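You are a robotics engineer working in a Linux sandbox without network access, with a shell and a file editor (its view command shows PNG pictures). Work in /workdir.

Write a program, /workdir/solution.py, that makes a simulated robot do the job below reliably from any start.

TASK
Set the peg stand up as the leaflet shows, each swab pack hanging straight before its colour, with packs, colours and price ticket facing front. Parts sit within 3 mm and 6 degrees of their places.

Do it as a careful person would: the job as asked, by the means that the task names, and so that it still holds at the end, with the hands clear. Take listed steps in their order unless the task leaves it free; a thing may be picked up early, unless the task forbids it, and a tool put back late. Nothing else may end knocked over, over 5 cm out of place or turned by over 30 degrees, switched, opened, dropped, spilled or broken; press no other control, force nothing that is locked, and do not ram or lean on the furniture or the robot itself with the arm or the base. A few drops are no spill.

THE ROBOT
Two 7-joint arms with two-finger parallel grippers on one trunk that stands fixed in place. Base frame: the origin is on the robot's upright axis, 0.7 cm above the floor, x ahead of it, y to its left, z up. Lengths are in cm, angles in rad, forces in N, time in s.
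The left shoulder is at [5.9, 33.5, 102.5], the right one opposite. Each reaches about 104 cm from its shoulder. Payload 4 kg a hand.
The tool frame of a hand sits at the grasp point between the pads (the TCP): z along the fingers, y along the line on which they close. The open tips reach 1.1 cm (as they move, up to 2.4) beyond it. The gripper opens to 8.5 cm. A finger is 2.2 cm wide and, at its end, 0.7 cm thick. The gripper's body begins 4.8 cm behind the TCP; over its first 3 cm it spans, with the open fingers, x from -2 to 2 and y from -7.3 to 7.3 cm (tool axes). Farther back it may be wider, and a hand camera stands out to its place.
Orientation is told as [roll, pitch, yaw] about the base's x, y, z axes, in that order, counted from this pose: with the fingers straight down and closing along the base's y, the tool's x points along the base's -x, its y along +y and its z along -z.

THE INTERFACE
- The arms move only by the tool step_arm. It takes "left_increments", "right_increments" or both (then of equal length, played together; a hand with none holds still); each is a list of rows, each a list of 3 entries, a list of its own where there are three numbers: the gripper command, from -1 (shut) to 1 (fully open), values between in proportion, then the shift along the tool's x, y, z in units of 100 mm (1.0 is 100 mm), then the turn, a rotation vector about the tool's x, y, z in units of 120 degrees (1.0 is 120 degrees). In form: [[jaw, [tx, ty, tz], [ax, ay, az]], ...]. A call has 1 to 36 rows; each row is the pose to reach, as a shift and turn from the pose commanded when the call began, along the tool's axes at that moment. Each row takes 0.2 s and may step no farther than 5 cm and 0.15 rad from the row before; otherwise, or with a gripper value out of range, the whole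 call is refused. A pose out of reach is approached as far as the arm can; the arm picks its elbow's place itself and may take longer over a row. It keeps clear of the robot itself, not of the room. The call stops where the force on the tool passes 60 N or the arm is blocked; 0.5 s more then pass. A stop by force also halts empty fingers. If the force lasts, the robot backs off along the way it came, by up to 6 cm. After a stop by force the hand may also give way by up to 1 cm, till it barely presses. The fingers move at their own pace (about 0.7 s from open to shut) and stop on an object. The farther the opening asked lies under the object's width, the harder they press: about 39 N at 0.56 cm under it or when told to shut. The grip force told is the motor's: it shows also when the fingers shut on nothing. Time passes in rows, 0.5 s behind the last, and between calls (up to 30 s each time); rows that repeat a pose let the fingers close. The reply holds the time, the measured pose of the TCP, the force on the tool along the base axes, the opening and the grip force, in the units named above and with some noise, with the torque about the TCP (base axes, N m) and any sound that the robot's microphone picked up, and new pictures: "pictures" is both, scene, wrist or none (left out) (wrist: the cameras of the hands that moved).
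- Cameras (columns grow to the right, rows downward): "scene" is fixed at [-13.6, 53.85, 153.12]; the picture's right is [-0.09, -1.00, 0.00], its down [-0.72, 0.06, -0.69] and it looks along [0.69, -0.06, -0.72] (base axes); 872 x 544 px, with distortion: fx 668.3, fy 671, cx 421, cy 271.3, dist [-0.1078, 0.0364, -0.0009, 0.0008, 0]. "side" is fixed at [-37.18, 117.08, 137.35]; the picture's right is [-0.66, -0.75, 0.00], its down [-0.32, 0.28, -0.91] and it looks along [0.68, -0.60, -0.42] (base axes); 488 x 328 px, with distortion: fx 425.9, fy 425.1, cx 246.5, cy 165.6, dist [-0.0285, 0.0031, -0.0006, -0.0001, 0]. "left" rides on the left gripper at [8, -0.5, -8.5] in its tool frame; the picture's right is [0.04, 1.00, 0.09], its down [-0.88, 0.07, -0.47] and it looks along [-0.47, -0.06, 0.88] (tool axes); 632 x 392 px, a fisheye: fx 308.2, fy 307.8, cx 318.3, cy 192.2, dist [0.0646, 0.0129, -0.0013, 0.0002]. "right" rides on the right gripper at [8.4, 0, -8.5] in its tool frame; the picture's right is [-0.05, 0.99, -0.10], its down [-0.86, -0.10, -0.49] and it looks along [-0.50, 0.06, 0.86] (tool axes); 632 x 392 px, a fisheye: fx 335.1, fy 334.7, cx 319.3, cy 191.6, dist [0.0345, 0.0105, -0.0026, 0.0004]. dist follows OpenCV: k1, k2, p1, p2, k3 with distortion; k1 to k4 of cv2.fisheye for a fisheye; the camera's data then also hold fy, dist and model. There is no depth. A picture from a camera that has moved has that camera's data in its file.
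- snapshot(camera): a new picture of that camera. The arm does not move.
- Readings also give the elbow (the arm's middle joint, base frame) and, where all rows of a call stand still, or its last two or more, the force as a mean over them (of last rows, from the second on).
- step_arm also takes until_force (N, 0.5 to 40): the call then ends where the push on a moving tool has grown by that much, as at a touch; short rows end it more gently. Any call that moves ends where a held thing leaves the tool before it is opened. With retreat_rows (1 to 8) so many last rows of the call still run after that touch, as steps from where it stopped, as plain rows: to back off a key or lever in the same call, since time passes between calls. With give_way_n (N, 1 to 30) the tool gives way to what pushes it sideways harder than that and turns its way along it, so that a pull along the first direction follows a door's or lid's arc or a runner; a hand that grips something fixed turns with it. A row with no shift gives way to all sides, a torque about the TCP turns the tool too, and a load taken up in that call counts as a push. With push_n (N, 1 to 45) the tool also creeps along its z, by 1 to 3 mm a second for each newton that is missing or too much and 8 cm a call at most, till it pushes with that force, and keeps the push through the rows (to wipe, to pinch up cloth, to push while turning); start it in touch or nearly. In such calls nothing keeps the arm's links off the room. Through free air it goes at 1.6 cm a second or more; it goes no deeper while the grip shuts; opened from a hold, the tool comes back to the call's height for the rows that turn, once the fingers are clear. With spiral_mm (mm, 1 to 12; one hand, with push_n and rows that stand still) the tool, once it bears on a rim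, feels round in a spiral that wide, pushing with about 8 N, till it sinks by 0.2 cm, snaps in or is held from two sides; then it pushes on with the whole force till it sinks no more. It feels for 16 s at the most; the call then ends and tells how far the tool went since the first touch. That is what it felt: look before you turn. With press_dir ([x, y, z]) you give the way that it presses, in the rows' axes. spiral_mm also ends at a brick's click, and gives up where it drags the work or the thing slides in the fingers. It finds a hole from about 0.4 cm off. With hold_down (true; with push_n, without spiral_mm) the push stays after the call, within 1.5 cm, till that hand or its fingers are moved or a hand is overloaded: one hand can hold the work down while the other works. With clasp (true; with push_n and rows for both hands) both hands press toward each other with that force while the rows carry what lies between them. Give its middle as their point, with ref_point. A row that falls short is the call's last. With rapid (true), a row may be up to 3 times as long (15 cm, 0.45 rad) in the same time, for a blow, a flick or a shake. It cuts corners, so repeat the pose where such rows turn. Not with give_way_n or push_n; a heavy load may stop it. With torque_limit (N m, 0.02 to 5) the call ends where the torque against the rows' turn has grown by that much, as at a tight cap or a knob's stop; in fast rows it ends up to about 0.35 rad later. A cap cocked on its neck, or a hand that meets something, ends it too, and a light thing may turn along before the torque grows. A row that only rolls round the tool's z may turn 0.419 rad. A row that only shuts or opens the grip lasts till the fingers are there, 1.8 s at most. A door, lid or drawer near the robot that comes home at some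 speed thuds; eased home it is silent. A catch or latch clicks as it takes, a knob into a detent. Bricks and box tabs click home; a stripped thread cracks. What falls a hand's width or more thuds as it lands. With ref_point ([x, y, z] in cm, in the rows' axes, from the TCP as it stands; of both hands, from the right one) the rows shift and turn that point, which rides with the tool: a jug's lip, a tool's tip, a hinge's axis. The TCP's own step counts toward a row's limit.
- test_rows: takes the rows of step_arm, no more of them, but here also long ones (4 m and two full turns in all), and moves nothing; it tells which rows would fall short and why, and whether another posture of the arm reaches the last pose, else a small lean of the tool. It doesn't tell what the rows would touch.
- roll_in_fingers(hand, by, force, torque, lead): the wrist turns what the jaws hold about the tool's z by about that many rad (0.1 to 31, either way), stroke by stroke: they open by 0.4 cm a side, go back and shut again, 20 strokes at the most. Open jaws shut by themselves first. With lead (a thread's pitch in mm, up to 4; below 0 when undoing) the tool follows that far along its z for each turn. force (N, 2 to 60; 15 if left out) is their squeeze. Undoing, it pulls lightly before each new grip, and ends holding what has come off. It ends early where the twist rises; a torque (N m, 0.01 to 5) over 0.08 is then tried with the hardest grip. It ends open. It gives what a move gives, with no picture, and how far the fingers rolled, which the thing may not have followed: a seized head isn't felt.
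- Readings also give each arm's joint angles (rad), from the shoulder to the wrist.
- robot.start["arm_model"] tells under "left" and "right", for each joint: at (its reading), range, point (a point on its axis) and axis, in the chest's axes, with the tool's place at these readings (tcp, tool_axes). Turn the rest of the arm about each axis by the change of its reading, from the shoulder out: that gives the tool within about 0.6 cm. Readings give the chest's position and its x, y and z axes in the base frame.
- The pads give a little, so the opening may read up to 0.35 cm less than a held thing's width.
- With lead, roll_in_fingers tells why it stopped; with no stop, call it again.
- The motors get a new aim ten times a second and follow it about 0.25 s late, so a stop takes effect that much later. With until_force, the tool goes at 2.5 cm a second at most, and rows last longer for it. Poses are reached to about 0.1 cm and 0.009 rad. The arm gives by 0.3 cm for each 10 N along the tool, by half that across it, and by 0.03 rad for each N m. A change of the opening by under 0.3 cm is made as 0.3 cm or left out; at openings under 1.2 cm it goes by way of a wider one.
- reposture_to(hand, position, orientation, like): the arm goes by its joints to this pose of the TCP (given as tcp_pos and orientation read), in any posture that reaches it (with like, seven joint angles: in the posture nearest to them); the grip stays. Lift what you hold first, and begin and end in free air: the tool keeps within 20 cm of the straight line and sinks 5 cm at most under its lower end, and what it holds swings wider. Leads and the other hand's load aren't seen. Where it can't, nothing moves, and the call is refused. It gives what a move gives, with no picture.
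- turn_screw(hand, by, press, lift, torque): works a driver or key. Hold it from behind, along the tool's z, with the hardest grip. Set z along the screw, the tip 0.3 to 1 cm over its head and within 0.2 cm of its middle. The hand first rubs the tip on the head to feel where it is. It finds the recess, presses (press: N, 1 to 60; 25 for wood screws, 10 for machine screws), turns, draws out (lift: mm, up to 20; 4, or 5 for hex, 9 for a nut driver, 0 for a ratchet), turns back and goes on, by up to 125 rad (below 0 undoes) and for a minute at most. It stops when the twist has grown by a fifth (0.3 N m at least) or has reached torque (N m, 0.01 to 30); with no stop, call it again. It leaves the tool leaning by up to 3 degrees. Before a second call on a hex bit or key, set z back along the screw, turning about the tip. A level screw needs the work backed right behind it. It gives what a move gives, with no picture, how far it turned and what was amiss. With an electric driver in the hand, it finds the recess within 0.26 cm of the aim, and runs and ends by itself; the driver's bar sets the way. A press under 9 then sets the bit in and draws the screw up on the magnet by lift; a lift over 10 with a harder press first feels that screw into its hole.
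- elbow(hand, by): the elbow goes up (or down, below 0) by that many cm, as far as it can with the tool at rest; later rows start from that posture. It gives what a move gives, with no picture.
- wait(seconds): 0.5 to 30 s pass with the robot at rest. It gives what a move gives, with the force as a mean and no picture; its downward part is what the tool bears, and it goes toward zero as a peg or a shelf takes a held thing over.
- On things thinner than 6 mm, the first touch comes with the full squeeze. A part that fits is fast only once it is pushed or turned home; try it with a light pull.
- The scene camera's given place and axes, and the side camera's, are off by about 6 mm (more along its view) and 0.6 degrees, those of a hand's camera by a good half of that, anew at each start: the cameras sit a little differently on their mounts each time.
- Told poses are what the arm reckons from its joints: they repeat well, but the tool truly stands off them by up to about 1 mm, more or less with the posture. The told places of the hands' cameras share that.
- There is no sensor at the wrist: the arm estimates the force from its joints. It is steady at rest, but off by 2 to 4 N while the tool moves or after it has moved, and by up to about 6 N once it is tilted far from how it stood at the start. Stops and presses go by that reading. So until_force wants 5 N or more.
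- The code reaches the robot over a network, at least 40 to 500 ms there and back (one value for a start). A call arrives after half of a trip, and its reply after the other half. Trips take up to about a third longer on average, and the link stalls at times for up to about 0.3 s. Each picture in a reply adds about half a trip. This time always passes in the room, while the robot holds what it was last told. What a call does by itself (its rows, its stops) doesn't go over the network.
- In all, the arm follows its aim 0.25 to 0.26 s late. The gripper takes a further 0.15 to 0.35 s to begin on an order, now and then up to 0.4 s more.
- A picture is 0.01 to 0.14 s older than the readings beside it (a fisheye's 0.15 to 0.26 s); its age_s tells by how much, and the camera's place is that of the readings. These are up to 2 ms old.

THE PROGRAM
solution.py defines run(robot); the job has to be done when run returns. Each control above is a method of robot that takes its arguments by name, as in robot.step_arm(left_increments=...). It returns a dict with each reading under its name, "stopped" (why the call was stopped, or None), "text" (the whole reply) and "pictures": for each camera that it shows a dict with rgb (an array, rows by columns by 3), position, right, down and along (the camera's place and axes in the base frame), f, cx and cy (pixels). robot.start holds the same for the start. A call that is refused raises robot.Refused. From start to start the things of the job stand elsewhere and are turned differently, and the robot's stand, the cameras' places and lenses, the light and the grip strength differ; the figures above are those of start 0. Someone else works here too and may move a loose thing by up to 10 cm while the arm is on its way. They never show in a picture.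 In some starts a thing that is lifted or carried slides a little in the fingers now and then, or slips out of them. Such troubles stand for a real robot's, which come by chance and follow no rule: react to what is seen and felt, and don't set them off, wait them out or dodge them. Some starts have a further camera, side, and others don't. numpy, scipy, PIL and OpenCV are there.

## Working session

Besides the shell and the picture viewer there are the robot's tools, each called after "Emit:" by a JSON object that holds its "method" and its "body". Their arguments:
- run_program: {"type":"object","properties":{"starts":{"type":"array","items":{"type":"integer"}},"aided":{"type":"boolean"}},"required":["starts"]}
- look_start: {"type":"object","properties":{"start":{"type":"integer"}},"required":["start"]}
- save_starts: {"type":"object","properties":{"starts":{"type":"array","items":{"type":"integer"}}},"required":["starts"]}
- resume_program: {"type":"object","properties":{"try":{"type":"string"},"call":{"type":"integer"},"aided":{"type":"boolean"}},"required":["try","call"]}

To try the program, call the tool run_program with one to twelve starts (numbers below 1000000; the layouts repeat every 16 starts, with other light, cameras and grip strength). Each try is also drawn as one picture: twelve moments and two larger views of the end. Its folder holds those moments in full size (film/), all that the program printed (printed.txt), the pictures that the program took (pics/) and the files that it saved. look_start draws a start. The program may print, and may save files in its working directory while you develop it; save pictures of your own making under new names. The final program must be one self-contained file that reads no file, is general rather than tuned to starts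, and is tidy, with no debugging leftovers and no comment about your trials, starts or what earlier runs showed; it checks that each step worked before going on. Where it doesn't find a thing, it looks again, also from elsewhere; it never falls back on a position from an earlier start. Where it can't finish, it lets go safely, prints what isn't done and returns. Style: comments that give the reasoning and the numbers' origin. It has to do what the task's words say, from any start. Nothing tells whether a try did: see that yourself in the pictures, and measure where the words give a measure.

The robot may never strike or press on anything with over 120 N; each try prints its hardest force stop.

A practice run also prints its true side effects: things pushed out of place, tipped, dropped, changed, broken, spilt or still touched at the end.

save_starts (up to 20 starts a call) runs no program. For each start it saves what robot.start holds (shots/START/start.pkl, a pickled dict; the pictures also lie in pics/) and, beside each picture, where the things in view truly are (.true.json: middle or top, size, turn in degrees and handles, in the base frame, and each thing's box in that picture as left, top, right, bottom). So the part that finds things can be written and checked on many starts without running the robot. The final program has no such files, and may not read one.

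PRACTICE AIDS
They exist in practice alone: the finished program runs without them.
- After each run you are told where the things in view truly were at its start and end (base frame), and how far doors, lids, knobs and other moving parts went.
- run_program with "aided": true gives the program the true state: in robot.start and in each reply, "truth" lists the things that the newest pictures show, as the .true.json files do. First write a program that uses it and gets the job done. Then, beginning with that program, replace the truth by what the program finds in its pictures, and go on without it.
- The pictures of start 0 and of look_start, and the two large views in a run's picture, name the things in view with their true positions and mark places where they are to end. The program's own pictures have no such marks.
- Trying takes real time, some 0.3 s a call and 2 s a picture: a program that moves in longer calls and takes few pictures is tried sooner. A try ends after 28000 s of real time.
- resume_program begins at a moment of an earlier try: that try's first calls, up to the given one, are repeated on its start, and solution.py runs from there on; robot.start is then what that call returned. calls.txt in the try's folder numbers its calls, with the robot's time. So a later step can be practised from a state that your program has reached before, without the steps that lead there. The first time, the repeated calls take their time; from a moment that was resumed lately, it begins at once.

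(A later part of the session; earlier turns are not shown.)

Emit:
{"method": "run_program", "body": {"starts": [295,296,297,298,299,300,301,302,303,304,305,308], "aided": true}}

```text
start 295: the program ran to its end; ended at 618 s after 363 calls; force stops 0; side effects: none; picture: runs/031_start295/film.png
truly, at the start (base frame, cm): back panel middle [36.6, 71.6, 81.4], turned 136.0 degrees; peg hook middle [16.3, 59.8, 73.4], turned -179.0 degrees; blue swab pack middle [55.5, 30.2, 77.7], turned -44.0 degrees; peg hook middle [32.4, 48.6, 74.1], turned -53.0 degrees; green swab pack middle [68.4, 27.9, 77.7], turned -44.0 degrees; peg hook middle [23.2, 77.8, 72.4], turned -111.0 degrees; orange swab pack middle [65.4, 40.7, 77.7], turned -44.0 degrees; price ticket middle [31.6, 66.4, 74.2], turned 136.0 degrees; stand foot middle [47.7, 48.5, 73.5], turned -44.0 degrees; peg stand board middle [47.7, 48.5, 73.1], turned -44.0 degrees
truly, at the end (base frame, cm): back panel middle [49.9, 50.9, 82.0], turned -44.0 degrees; peg hook middle [52.7, 44.8, 89.5], turned -44.0 degrees; blue swab pack middle [43.2, 53.1, 84.2], turned -44.0 degrees; peg hook middle [48.2, 49.2, 89.5], turned -44.0 degrees; green swab pack middle [47.8, 48.7, 84.2], turned -44.0 degrees; peg hook middle [43.6, 53.6, 89.5], turned -44.0 degrees; orange swab pack middle [52.3, 44.4, 84.2], turned -43.0 degrees; price ticket middle [44.4, 45.2, 75.4], turned 136.0 degrees; stand foot middle [47.6, 48.5, 73.5], turned -44.0 degrees; peg stand board middle [47.7, 48.5, 73.1], turned -43.0 degrees; peg stand leaflet middle [81.4, 58.4, 84.7], turned -43.0 degrees
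The peg stand is set up.

start 296: the program ran to its end; ended at 702 s after 366 calls; force stops 0; side effects: none; picture: runs/031_start296/film.png
truly, at the start (base frame, cm): back panel middle [34.4, 68.0, 80.7], turned 142.0 degrees; peg hook middle [21.4, 56.1, 73.7], turned 14.0 degrees; blue swab pack middle [56.3, 29.9, 77.1], turned -41.0 degrees; peg hook middle [37.8, 35.7, 72.8], turned -114.0 degrees; green swab pack middle [68.9, 28.0, 77.1], turned -42.0 degrees; peg hook middle [33.0, 47.5, 73.7], turned 18.0 degrees; orange swab pack middle [65.5, 40.4, 77.1], turned -41.0 degrees; price ticket middle [32.2, 65.4, 73.7], turned 139.0 degrees; stand foot middle [48.1, 47.3, 73.1], turned -41.0 degrees; peg stand board middle [48.1, 47.3, 72.7], turned -41.0 degrees
truly, at the end (base frame, cm): back panel middle [50.1, 49.7, 81.3], turned -41.0 degrees; peg hook middle [53.2, 43.9, 88.6], turned -41.0 degrees; blue swab pack middle [43.5, 51.5, 83.5], turned -42.0 degrees; peg hook middle [43.9, 52.0, 88.6], turned -41.0 degrees; green swab pack middle [48.1, 47.4, 83.5], turned -41.0 degrees; peg hook middle [48.6, 47.9, 88.6], turned -41.0 degrees; orange swab pack middle [52.7, 43.3, 83.5], turned -40.0 degrees; price ticket middle [45.0, 43.9, 74.9], turned -42.0 degrees; stand foot middle [48.0, 47.3, 73.1], turned -41.0 degrees; peg stand board middle [48.0, 47.3, 72.7], turned -41.0 degrees; peg stand leaflet middle [80.8, 54.2, 84.3], turned -40.0 degrees
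orange pack: it has turned in the fingers
The peg stand is set up.

start 297: the program ran to its end; ended at 818 s after 361 calls; force stops 0; side effects: none; picture: runs/031_start297/film.png
truly, at the start (base frame, cm): back panel middle [33.9, 75.8, 82.8], turned 140.0 degrees; peg hook middle [14.9, 67.8, 75.5], turned -129.0 degrees; blue swab pack middle [55.1, 35.9, 79.0], turned -40.0 degrees; peg hook middle [42.5, 39.3, 75.5], turned -118.0 degrees; green swab pack middle [68.1, 34.3, 79.0], turned -40.0 degrees; peg hook middle [34.5, 47.2, 75.5], turned 37.0 degrees; orange swab pack middle [64.3, 46.8, 79.0], turned -40.0 degrees; price ticket middle [29.3, 70.4, 75.6], turned 140.0 degrees
truly, at the end (base frame, cm): back panel middle [48.5, 56.0, 83.3], turned -40.0 degrees; peg hook middle [42.1, 58.2, 90.9], turned -40.0 degrees; blue swab pack middle [41.6, 57.7, 85.6], turned -40.0 degrees; peg hook middle [51.7, 50.1, 90.9], turned -40.0 degrees; green swab pack middle [46.4, 53.7, 85.6], turned -40.0 degrees; peg hook middle [46.9, 54.2, 90.9], turned -40.0 degrees; orange swab pack middle [51.3, 49.6, 85.6], turned -40.0 degrees; price ticket middle [43.4, 50.1, 76.8], turned -40.0 degrees; stand foot middle [46.3, 53.5, 74.9], turned -40.0 degrees; peg stand board middle [46.3, 53.5, 74.5], turned -40.0 degrees
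hook: the fingers did not close on it
The peg stand is set up.

start 298: the program ran to its end; ended at 654 s after 335 calls; force stops 0; side effects: none; picture: runs/031_start298/film.png
truly, at the start (base frame, cm): back panel middle [30.4, 75.2, 82.7], turned 141.0 degrees; peg hook middle [8.5, 70.7, 74.6], turned -50.0 degrees; blue swab pack middle [52.3, 36.1, 79.0], turned -39.0 degrees; peg hook middle [15.5, 59.3, 75.5], turned 16.0 degrees; green swab pack middle [65.2, 34.9, 79.0], turned -39.0 degrees; peg hook middle [43.6, 38.0, 75.5], turned -138.0 degrees; orange swab pack middle [61.2, 47.2, 79.0], turned -38.0 degrees; price ticket middle [25.9, 69.7, 75.6], turned 141.0 degrees; stand foot middle [43.2, 53.4, 74.9], turned -39.0 degrees; peg stand board middle [43.2, 53.4, 74.5], turned -39.0 degrees
truly, at the end (base frame, cm): back panel middle [45.3, 55.9, 83.2], turned -39.0 degrees; peg hook middle [39.0, 57.9, 90.7], turned -39.0 degrees; blue swab pack middle [38.6, 57.5, 85.5], turned -39.0 degrees; peg hook middle [48.7, 50.1, 90.7], turned -39.0 degrees; green swab pack middle [43.5, 53.7, 85.5], turned -39.0 degrees; peg hook middle [43.8, 54.0, 90.7], turned -39.0 degrees; orange swab pack middle [48.2, 49.6, 85.5], turned -39.0 degrees; price ticket middle [40.4, 49.9, 76.7], turned -39.0 degrees; stand foot middle [43.2, 53.4, 74.9], turned -39.0 degrees; peg stand board middle [43.2, 53.4, 74.5], turned -39.0 degrees; peg stand leaflet middle [75.8, 69.6, 86.1], turned -23.0 degrees
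The peg stand is set up.

start 299: the program ran to its end; ended at 675 s after 352 calls; force stops 0; side effects: none; picture: runs/031_start299/film.png
truly, at the start (base frame, cm): back panel middle [32.0, 75.0, 83.2], turned 130.0 degrees; peg hook middle [24.6, 55.2, 75.7], turned 2.0 degrees; blue swab pack middle [52.0, 32.6, 79.4], turned -46.0 degrees; peg hook middle [22.9, 72.4, 75.7], turned -138.0 degrees; green swab pack middle [65.1, 29.4, 79.4], turned -46.0 degrees; peg hook middle [33.3, 46.2, 75.7], turned -91.0 degrees; orange swab pack middle [62.7, 42.8, 79.4], turned -46.0 degrees; price ticket middle [29.4, 70.9, 75.8], turned 134.0 degrees; stand foot middle [44.9, 51.7, 75.1], turned -46.0 degrees; peg stand board middle [44.9, 51.7, 74.7], turned -46.0 degrees
truly, at the end (base frame, cm): back panel middle [47.4, 54.1, 83.8], turned -46.0 degrees; peg hook middle [50.0, 47.7, 91.6], turned -46.0 degrees; blue swab pack middle [40.6, 56.6, 86.1], turned -47.0 degrees; peg hook middle [41.1, 57.0, 91.6], turned -46.0 degrees; green swab pack middle [45.1, 51.8, 86.1], turned -46.0 degrees; peg hook middle [45.6, 52.3, 91.6], turned -46.0 degrees; orange swab pack middle [49.5, 47.1, 86.1], turned -47.0 degrees; price ticket middle [41.5, 48.4, 77.0], turned -46.0 degrees; stand foot middle [44.9, 51.7, 75.1], turned -46.0 degrees; peg stand board middle [44.9, 51.7, 74.7], turned -46.0 degrees; peg stand leaflet middle [80.4, 57.0, 86.2], turned -58.0 degrees
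hook: it is no longer where it was seen
The peg stand is set up.

start 300: the program ran to its end; ended at 991 s after 512 calls; force stops 0; side effects: none; picture: runs/031_start300/film.png
truly, at the start (base frame, cm): back panel middle [45.0, 67.6, 82.0], turned 130.0 degrees; peg hook middle [25.6, 59.4, 74.8], turned -104.0 degrees; blue swab pack middle [59.0, 24.9, 78.3], turned -50.0 degrees; peg hook middle [34.5, 52.5, 74.8], turned 91.0 degrees; green swab pack middle [71.5, 21.1, 78.3], turned -49.0 degrees; peg hook middle [38.0, 33.6, 73.1], turned -149.0 degrees; orange swab pack middle [69.9, 34.0, 78.3], turned -50.0 degrees; price ticket middle [39.5, 63.0, 74.9], turned 130.0 degrees; stand foot middle [53.4, 43.6, 74.2], turned -50.0 degrees; peg stand board middle [53.4, 43.6, 73.8], turned -50.0 degrees
truly, at the end (base frame, cm): back panel middle [55.8, 45.8, 82.6], turned -50.0 degrees; peg hook middle [54.0, 44.3, 90.1], turned -50.0 degrees; blue swab pack middle [49.5, 48.6, 84.8], turned -50.0 degrees; peg hook middle [58.0, 39.5, 90.1], turned -50.0 degrees; green swab pack middle [53.5, 43.9, 84.8], turned -50.0 degrees; peg hook middle [50.0, 49.0, 90.1], turned -50.0 degrees; orange swab pack middle [57.5, 39.1, 84.8], turned -49.0 degrees; price ticket middle [49.9, 40.8, 76.0], turned 130.0 degrees; stand foot middle [53.4, 43.7, 74.2], turned -50.0 degrees; peg stand board middle [53.4, 43.7, 73.8], turned -50.0 degrees; peg stand leaflet middle [87.9, 45.3, 85.4], turned -52.0 degrees
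ticket: it is not in the fingers as it was taken
ticket: it is not seen at its place
ticket: the arm stopped in row 12 (right hand): the held thing left the tool; the commanded pose is now the measured one
The peg stand is set up.

start 301: the program ran to its end; ended at 1630 s after 794 calls; force stops 0; side effects: none; picture: runs/031_start301/film.png
truly, at the start (base frame, cm): back panel middle [31.9, 77.4, 82.1], turned 136.0 degrees; peg hook middle [20.5, 67.5, 75.0], turned -147.0 degrees; blue swab pack middle [49.8, 36.7, 78.5], turned -44.0 degrees; peg hook middle [11.8, 74.5, 75.0], turned -169.0 degrees; green swab pack middle [62.4, 34.2, 78.5], turned -44.0 degrees; peg hook middle [45.8, 67.8, 75.0], turned -157.0 degrees; orange swab pack middle [59.6, 46.8, 78.5], turned -44.0 degrees; price ticket middle [27.0, 72.4, 75.1], turned 136.0 degrees; stand foot middle [42.4, 54.7, 74.4], turned -44.0 degrees; peg stand board middle [42.4, 54.7, 74.0], turned -44.0 degrees
truly, at the end (base frame, cm): back panel middle [44.8, 57.0, 82.7], turned -44.0 degrees; peg hook middle [43.2, 55.3, 90.1], turned -44.0 degrees; blue swab pack middle [38.1, 59.1, 84.9], turned -45.0 degrees; peg hook middle [38.7, 59.7, 90.1], turned -44.0 degrees; green swab pack middle [42.7, 54.8, 84.9], turned -47.0 degrees; peg hook middle [47.5, 51.0, 90.1], turned -44.0 degrees; orange swab pack middle [47.2, 50.7, 84.9], turned -43.0 degrees; price ticket middle [39.4, 51.6, 76.2], turned -44.0 degrees; stand foot middle [42.5, 54.7, 74.4], turned -44.0 degrees; peg stand board middle [42.5, 54.7, 74.0], turned -44.0 degrees; peg stand leaflet middle [77.1, 70.0, 85.6], turned -39.0 degrees
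ticket: the arm stopped in row 21 (left hand): the held thing left the tool; the commanded pose is now the measured one
ticket: the arm stopped in row 17 (left hand): the held thing left the tool; the commanded pose is now the measured one
ticket: there is no way to take it as it stands
ticket: there is no way to take it as it stands
ticket: there is no way to take it as it stands
blue pack: the fingers met something on their way to it
blue pack: the fingers met something on their way to it
blue pack: the fingers met something on their way to it
green pack: it is no longer where it was seen
orange pack: it is no longer where it was seen
ticket: the fingers met something on their way to it
ticket: the fingers met something on their way to it
The peg stand is set up.

start 302: the program ran to its end; ended at 1089 s after 516 calls; force stops 0; side effects: none; picture: runs/031_start302/film.png
truly, at the start (base frame, cm): back panel middle [32.7, 71.4, 81.8], turned 139.0 degrees; peg hook middle [9.3, 60.7, 72.8], turned -63.0 degrees; blue swab pack middle [53.3, 32.8, 78.1], turned -42.0 degrees; peg hook middle [29.4, 42.9, 72.8], turned -36.0 degrees; green swab pack middle [66.3, 30.8, 78.1], turned -42.0 degrees; peg hook middle [22.9, 59.7, 74.5], turned 173.0 degrees; orange swab pack middle [62.9, 43.5, 78.1], turned -42.0 degrees; price ticket middle [28.5, 68.3, 74.6], turned 138.0 degrees; stand foot middle [45.0, 50.8, 73.9], turned -42.0 degrees; peg stand board middle [45.0, 50.8, 73.5], turned -42.0 degrees
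truly, at the end (base frame, cm): back panel middle [47.1, 53.3, 82.4], turned -42.0 degrees; peg hook middle [40.8, 55.7, 89.9], turned -42.0 degrees; blue swab pack middle [40.3, 55.2, 84.6], turned -42.0 degrees; peg hook middle [45.5, 51.5, 89.9], turned -42.0 degrees; green swab pack middle [45.0, 50.9, 84.6], turned -42.0 degrees; peg hook middle [50.2, 47.2, 89.9], turned -42.0 degrees; orange swab pack middle [49.8, 46.7, 84.6], turned -43.0 degrees; price ticket middle [41.9, 47.4, 75.8], turned -42.0 degrees; stand foot middle [44.9, 50.9, 73.9], turned -42.0 degrees; peg stand board middle [45.0, 50.8, 73.5], turned -42.0 degrees
ticket: the arm stopped in row 30 (left hand): the held thing left the tool; the commanded pose is now the measured one
ticket: the arm stopped in row 24 (left hand): the held thing left the tool; the commanded pose is now the measured one
ticket: it did not lift freely
ticket: the arm stopped in row 24 (left hand): the held thing left the tool; the commanded pose is now the measured one
ticket: the arm stopped in row 5 (left hand): the held thing left the tool; the commanded pose is now the measured one
The peg stand is set up.

start 303: the program ran to its end; ended at 572 s after 333 calls; force stops 0; side effects: none; picture: runs/031_start303/film.png
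truly, at the start (base frame, cm): back panel middle [30.3, 75.7, 82.2], turned 141.0 degrees; peg hook middle [33.6, 44.5, 75.0], turned 46.0 degrees; blue swab pack middle [52.3, 36.4, 78.5], turned -39.0 degrees; peg hook middle [34.7, 48.3, 75.0], turned -130.0 degrees; green swab pack middle [65.3, 35.0, 78.5], turned -39.0 degrees; peg hook middle [18.2, 56.9, 75.0], turned 43.0 degrees; orange swab pack middle [61.2, 47.5, 78.5], turned -39.0 degrees; price ticket middle [25.8, 70.2, 75.1], turned 141.0 degrees; stand foot middle [43.1, 53.8, 74.4], turned -39.0 degrees; peg stand board middle [43.1, 53.8, 74.0], turned -39.0 degrees; peg stand leaflet middle [76.3, 67.7, 85.6], turned -52.0 degrees
truly, at the end (base frame, cm): back panel middle [45.2, 56.3, 82.8], turned -39.0 degrees; peg hook middle [43.7, 54.4, 90.3], turned -39.0 degrees; blue swab pack middle [38.4, 57.8, 85.0], turned -39.0 degrees; peg hook middle [38.8, 58.4, 90.3], turned -39.0 degrees; green swab pack middle [43.3, 53.9, 85.0], turned -39.0 degrees; peg hook middle [48.5, 50.5, 90.3], turned -39.0 degrees; orange swab pack middle [48.1, 50.1, 85.0], turned -39.0 degrees; price ticket middle [40.2, 50.2, 76.2], turned -39.0 degrees; stand foot middle [43.1, 53.8, 74.4], turned -39.0 degrees; peg stand board middle [43.1, 53.8, 74.0], turned -39.0 degrees; peg stand leaflet middle [76.3, 67.7, 85.6], turned -52.0 degrees
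The peg stand is set up.

start 304: the program ran to its end; ended at 733 s after 350 calls; force stops 0; side effects: none; picture: runs/031_start304/film.png
truly, at the start (base frame, cm): back panel middle [43.6, 68.6, 81.6], turned 131.0 degrees; peg hook middle [32.4, 43.4, 74.1], turned -29.0 degrees; blue swab pack middle [59.1, 24.1, 77.7], turned -49.0 degrees; peg hook middle [30.5, 68.1, 74.1], turned 130.0 degrees; green swab pack middle [72.3, 20.5, 77.7], turned -49.0 degrees; peg hook middle [51.3, 26.4, 74.1], turned 63.0 degrees; orange swab pack middle [70.3, 34.0, 77.7], turned -49.0 degrees; price ticket middle [38.0, 63.7, 74.1], turned 131.0 degrees; stand foot middle [52.8, 43.7, 73.5], turned -49.0 degrees; peg stand board middle [52.8, 43.7, 73.0], turned -49.0 degrees
truly, at the end (base frame, cm): back panel middle [55.4, 45.9, 82.2], turned -49.0 degrees; peg hook middle [53.6, 44.2, 90.0], turned -49.0 degrees; blue swab pack middle [48.8, 48.7, 84.5], turned -49.0 degrees; peg hook middle [57.8, 39.3, 90.0], turned -49.0 degrees; green swab pack middle [53.1, 43.7, 84.5], turned -49.0 degrees; peg hook middle [49.2, 49.1, 90.0], turned -49.0 degrees; orange swab pack middle [57.3, 38.9, 84.5], turned -48.0 degrees; price ticket middle [49.2, 40.5, 75.3], turned -49.0 degrees; stand foot middle [52.8, 43.7, 73.5], turned -49.0 degrees; peg stand board middle [52.8, 43.7, 73.0], turned -49.0 degrees
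hook: the fingers met something on their way to it
ticket: the arm did not get over its goal
The peg stand is set up.

start 305: the program ran to its end; ended at 646 s after 341 calls; force stops 0; side effects: none; picture: runs/031_start305/film.png
truly, at the start (base frame, cm): back panel middle [39.8, 78.0, 82.1], turned 133.0 degrees; peg hook middle [37.6, 53.8, 74.7], turned -165.0 degrees; blue swab pack middle [58.3, 34.7, 78.3], turned -48.0 degrees; peg hook middle [24.1, 74.8, 74.7], turned 154.0 degrees; green swab pack middle [71.2, 31.2, 78.3], turned -48.0 degrees; peg hook middle [31.6, 57.4, 74.7], turned -35.0 degrees; orange swab pack middle [69.2, 44.4, 78.3], turned -48.0 degrees; price ticket middle [37.2, 73.2, 74.8], turned 132.0 degrees
truly, at the end (base frame, cm): back panel middle [54.5, 55.9, 82.7], turned -48.0 degrees; peg hook middle [48.4, 59.0, 90.4], turned -48.0 degrees; blue swab pack middle [48.0, 58.6, 85.0], turned -48.0 degrees; peg hook middle [57.0, 49.5, 90.4], turned -48.0 degrees; green swab pack middle [52.3, 53.8, 85.0], turned -48.0 degrees; peg hook middle [52.7, 54.2, 90.4], turned -48.0 degrees; orange swab pack middle [56.5, 49.1, 85.0], turned -48.0 degrees; price ticket middle [48.5, 50.5, 76.0], turned -48.0 degrees; stand foot middle [52.0, 53.7, 74.1], turned -48.0 degrees; peg stand board middle [52.0, 53.8, 73.7], turned -48.0 degrees; peg stand leaflet middle [86.2, 63.3, 85.3], turned -56.0 degrees
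The peg stand is set up.

start 308: the program ran to its end; ended at 714 s after 351 calls; force stops 0; side effects: none; picture: runs/031_start308/film.png
truly, at the start (base frame, cm): back panel middle [42.0, 76.1, 83.0], turned 131.0 degrees; peg hook middle [25.6, 78.2, 75.4], turned 159.0 degrees; blue swab pack middle [57.6, 31.3, 79.1], turned -48.0 degrees; peg hook middle [25.5, 60.7, 75.4], turned 1.0 degrees; green swab pack middle [70.8, 27.6, 79.1], turned -49.0 degrees; peg hook middle [36.4, 57.1, 75.4], turned -66.0 degrees; orange swab pack middle [68.9, 41.2, 79.1], turned -49.0 degrees; price ticket middle [36.4, 71.2, 75.5], turned 131.0 degrees; stand foot middle [51.3, 51.1, 74.8], turned -49.0 degrees; peg stand board middle [51.3, 51.1, 74.4], turned -49.0 degrees
truly, at the end (base frame, cm): back panel middle [53.9, 53.3, 83.6], turned -49.0 degrees; peg hook middle [56.3, 46.7, 91.5], turned -49.0 degrees; blue swab pack middle [47.0, 56.1, 86.0], turned -49.0 degrees; peg hook middle [52.0, 51.6, 91.5], turned -49.0 degrees; green swab pack middle [51.5, 51.1, 86.0], turned -49.0 degrees; peg hook middle [47.6, 56.6, 91.5], turned -49.0 degrees; orange swab pack middle [55.8, 46.2, 86.0], turned -49.0 degrees; price ticket middle [47.7, 47.9, 76.7], turned -49.0 degrees; stand foot middle [51.3, 51.0, 74.8], turned -49.0 degrees; peg stand board middle [51.3, 51.1, 74.4], turned -49.0 degrees
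hook: it is no longer where it was seen
The peg stand is set up.
```

```bash
cd /workdir/tmp; python3 fin.py '031*' | cut -c1-200
```

```text
031_start295  ba(0,0,1;y0 t0) ho(-1,0,-1;y0 t3) ho(0,0,-1;y0 t3) ho(-1,-1,-1;y0 t3) bl(0,1,-1;y0 t5) gr(0,1,-1;y0 t5) or(-1,0,-1;y1 t5) pr(0,0,0;y180 t0) 
       pa:T-0.1e ho:e ho:e ho:e pa: bl:tt gr:tt or:tt ti:T-0.1e pa: bl: gr: or:
031_start296  ba(0,-1,0;y0 t0) ho(0,-1,-1;y0 t3) ho(1,-1,-1;y0 t3) ho(0,0,-1;y0 t3) bl(0,-1,-1;y-1 t5) gr(0,-1,-1;y0 t5) or(0,-1,-1;y1 t5) pr(0,-1,-1;y-1 t0) 
       pa:T-0.1e ho:e ho:e ho:e pa: bl:tt gr:tt or:t! or:tt ti:T-0.0e pa: bl: gr: or:
031_start297  ba(1,0,0;y0 t0) ho(0,-1,0;y0 t3) ho(0,0,0;y0 t3) ho(0,-1,0;y0 t3) bl(0,-1,0;y0 t5) gr(-1,0,0;y0 t5) or(0,0,0;y0 t5) pr(0,1,0;y0 t4) 
       pa:T-0.1e ho:! ho:e ho:e ho:e pa: bl:tt gr:tt or:tt ti:T-0.0e pa: bl: gr: or:
031_start298  ba(1,0,0;y0 t0) ho(1,-1,-1;y0 t3) ho(1,-1,-1;y0 t3) ho(1,-1,-1;y0 t3) bl(1,1,0;y0 t5) gr(0,2,0;y0 t5) or(0,-1,0;y0 t5) pr(0,1,-1;y0 t3) 
       pa:T-0.0e ho:e ho:e ho:e pa: bl:tt gr:tt or:tt ti:T-0.0e pa: bl: gr: or:
031_start299  ba(0,0,0;y0 t0) ho(0,-1,-1;y0 t3) ho(0,-1,-1;y0 t3) ho(-1,0,-1;y0 t3) bl(0,0,-1;y-1 t5) gr(1,0,-1;y0 t5) or(0,-1,-1;y-1 t5) pr(0,0,-1;y0 t0) 
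       pa:T-0.1e ho:e ho:! ho:e ho:e pa: bl:tt gr:tt or:tt ti:T0.0e pa: bl: gr: or:
031_start300  ba(-1,-1,1;y0 t0) ho(0,-1,0;y0 t3) ho(-1,-1,0;y0 t3) ho(-1,-1,0;y0 t3) bl(0,-1,-1;y0 t5) gr(-1,0,-1;y0 t5) or(-1,-1,-1;y1 t5) pr(0,0,-1;y180 t180) 
       pa:T-0.0e ho:Re ho:e ho:e pa: bl:tt gr:tt or:tt ti:T0.1! ti:! ti:! ti:T-0.1e pa: bl: gr: or:
031_start301  ba(0,0,1;y1 t0) ho(0,0,0;y1 t3) ho(1,0,0;y1 t3) ho(0,-1,0;y1 t3) bl(0,-2,-1;y0 t5) gr(1,0,-1;y-2 t5) or(0,2,-1;y2 t5) pr(0,1,-1;y1 t3) 
       pa:T0.0e ho:e ho:be ho:e pa: bl:tt gr:tt or:tt ti:! ti:! ti:! ti:! ti:! pa:A pa:A pa:A pa:A pa: pa:A pa:A pa:A pa:A pa: bl:A! bl:A bl:A! bl:A! bl: gr:A! gr:A gr: or:A! or:A or: ti:! ti:! ti:T0.
031_start302  ba(0,-1,1;y0 t0) ho(1,-1,-1;y0 t3) ho(0,-1,-1;y0 t3) ho(1,-2,-1;y0 t3) bl(0,-1,-1;y0 t5) gr(1,-2,-1;y0 t5) or(1,-1,-1;y-1 t5) pr(1,0,0;y0 t0) 
       pa:T0.0be ho:e ho:Re ho:e pa: bl:tt gr:tt or:tt ti:! ti:! ti:! ti:! ti:! pa: bl: gr: or: ti:T-0.0e pa: bl: gr: or:
031_start303  ba(1,-1,0;y0 t0) ho(0,-1,-1;y0 t3) ho(1,-1,-1;y0 t3) ho(0,-1,-1;y0 t3) bl(1,-1,-1;y0 t5) gr(1,0,-1;y0 t5) or(-1,0,-1;y0 t5) pr(0,-1,-1;y0 t0) 
       pa:T0.3e ho:e ho:e ho:e pa: bl:tt gr:tt or:tt ti:T0.2e pa: bl: gr: or:
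031_start304  ba(1,-1,0;y0 t0) ho(1,-1,-2;y0 t3) ho(2,-1,-2;y0 t3) ho(0,-1,-2;y0 t3) bl(2,1,-2;y0 t5) gr(2,0,-2;y0 t5) or(0,0,-2;y1 t5) pr(0,0,-2;y0 t0) 
       pa:T0.0e ho:! ho:e ho:e ho:e pa: bl:tt gr:tt or:tt ti:! ti:T0.0e pa: bl: gr: or:
031_start305  ba(0,-1,0;y0 t0) ho(1,-1,0;y0 t3) ho(1,-1,0;y0 t3) ho(0,0,0;y0 t3) bl(1,0,-1;y0 t5) gr(1,1,-1;y0 t5) or(0,1,-1;y0 t5) pr(1,-1,0;y0 t0) 
       pa:T0.0e ho:e ho:e ho:e pa: bl:tt gr:tt or:tt ti:T-0.1e pa: bl: gr: or:
031_start308  ba(0,0,0;y0 t0) ho(-1,-1,-1;y0 t3) ho(0,-1,-1;y0 t3) ho(-1,0,-1;y0 t3) bl(-1,-1,-1;y0 t5) gr(1,0,-1;y0 t5) or(0,0,-1;y0 t5) pr(0,0,-1;y0 t0) 
       pa:T-0.0e ho:e ho:! ho:e ho:e pa: bl:tt gr:tt or:tt ti:T-0.1e pa: bl: gr: or:
```

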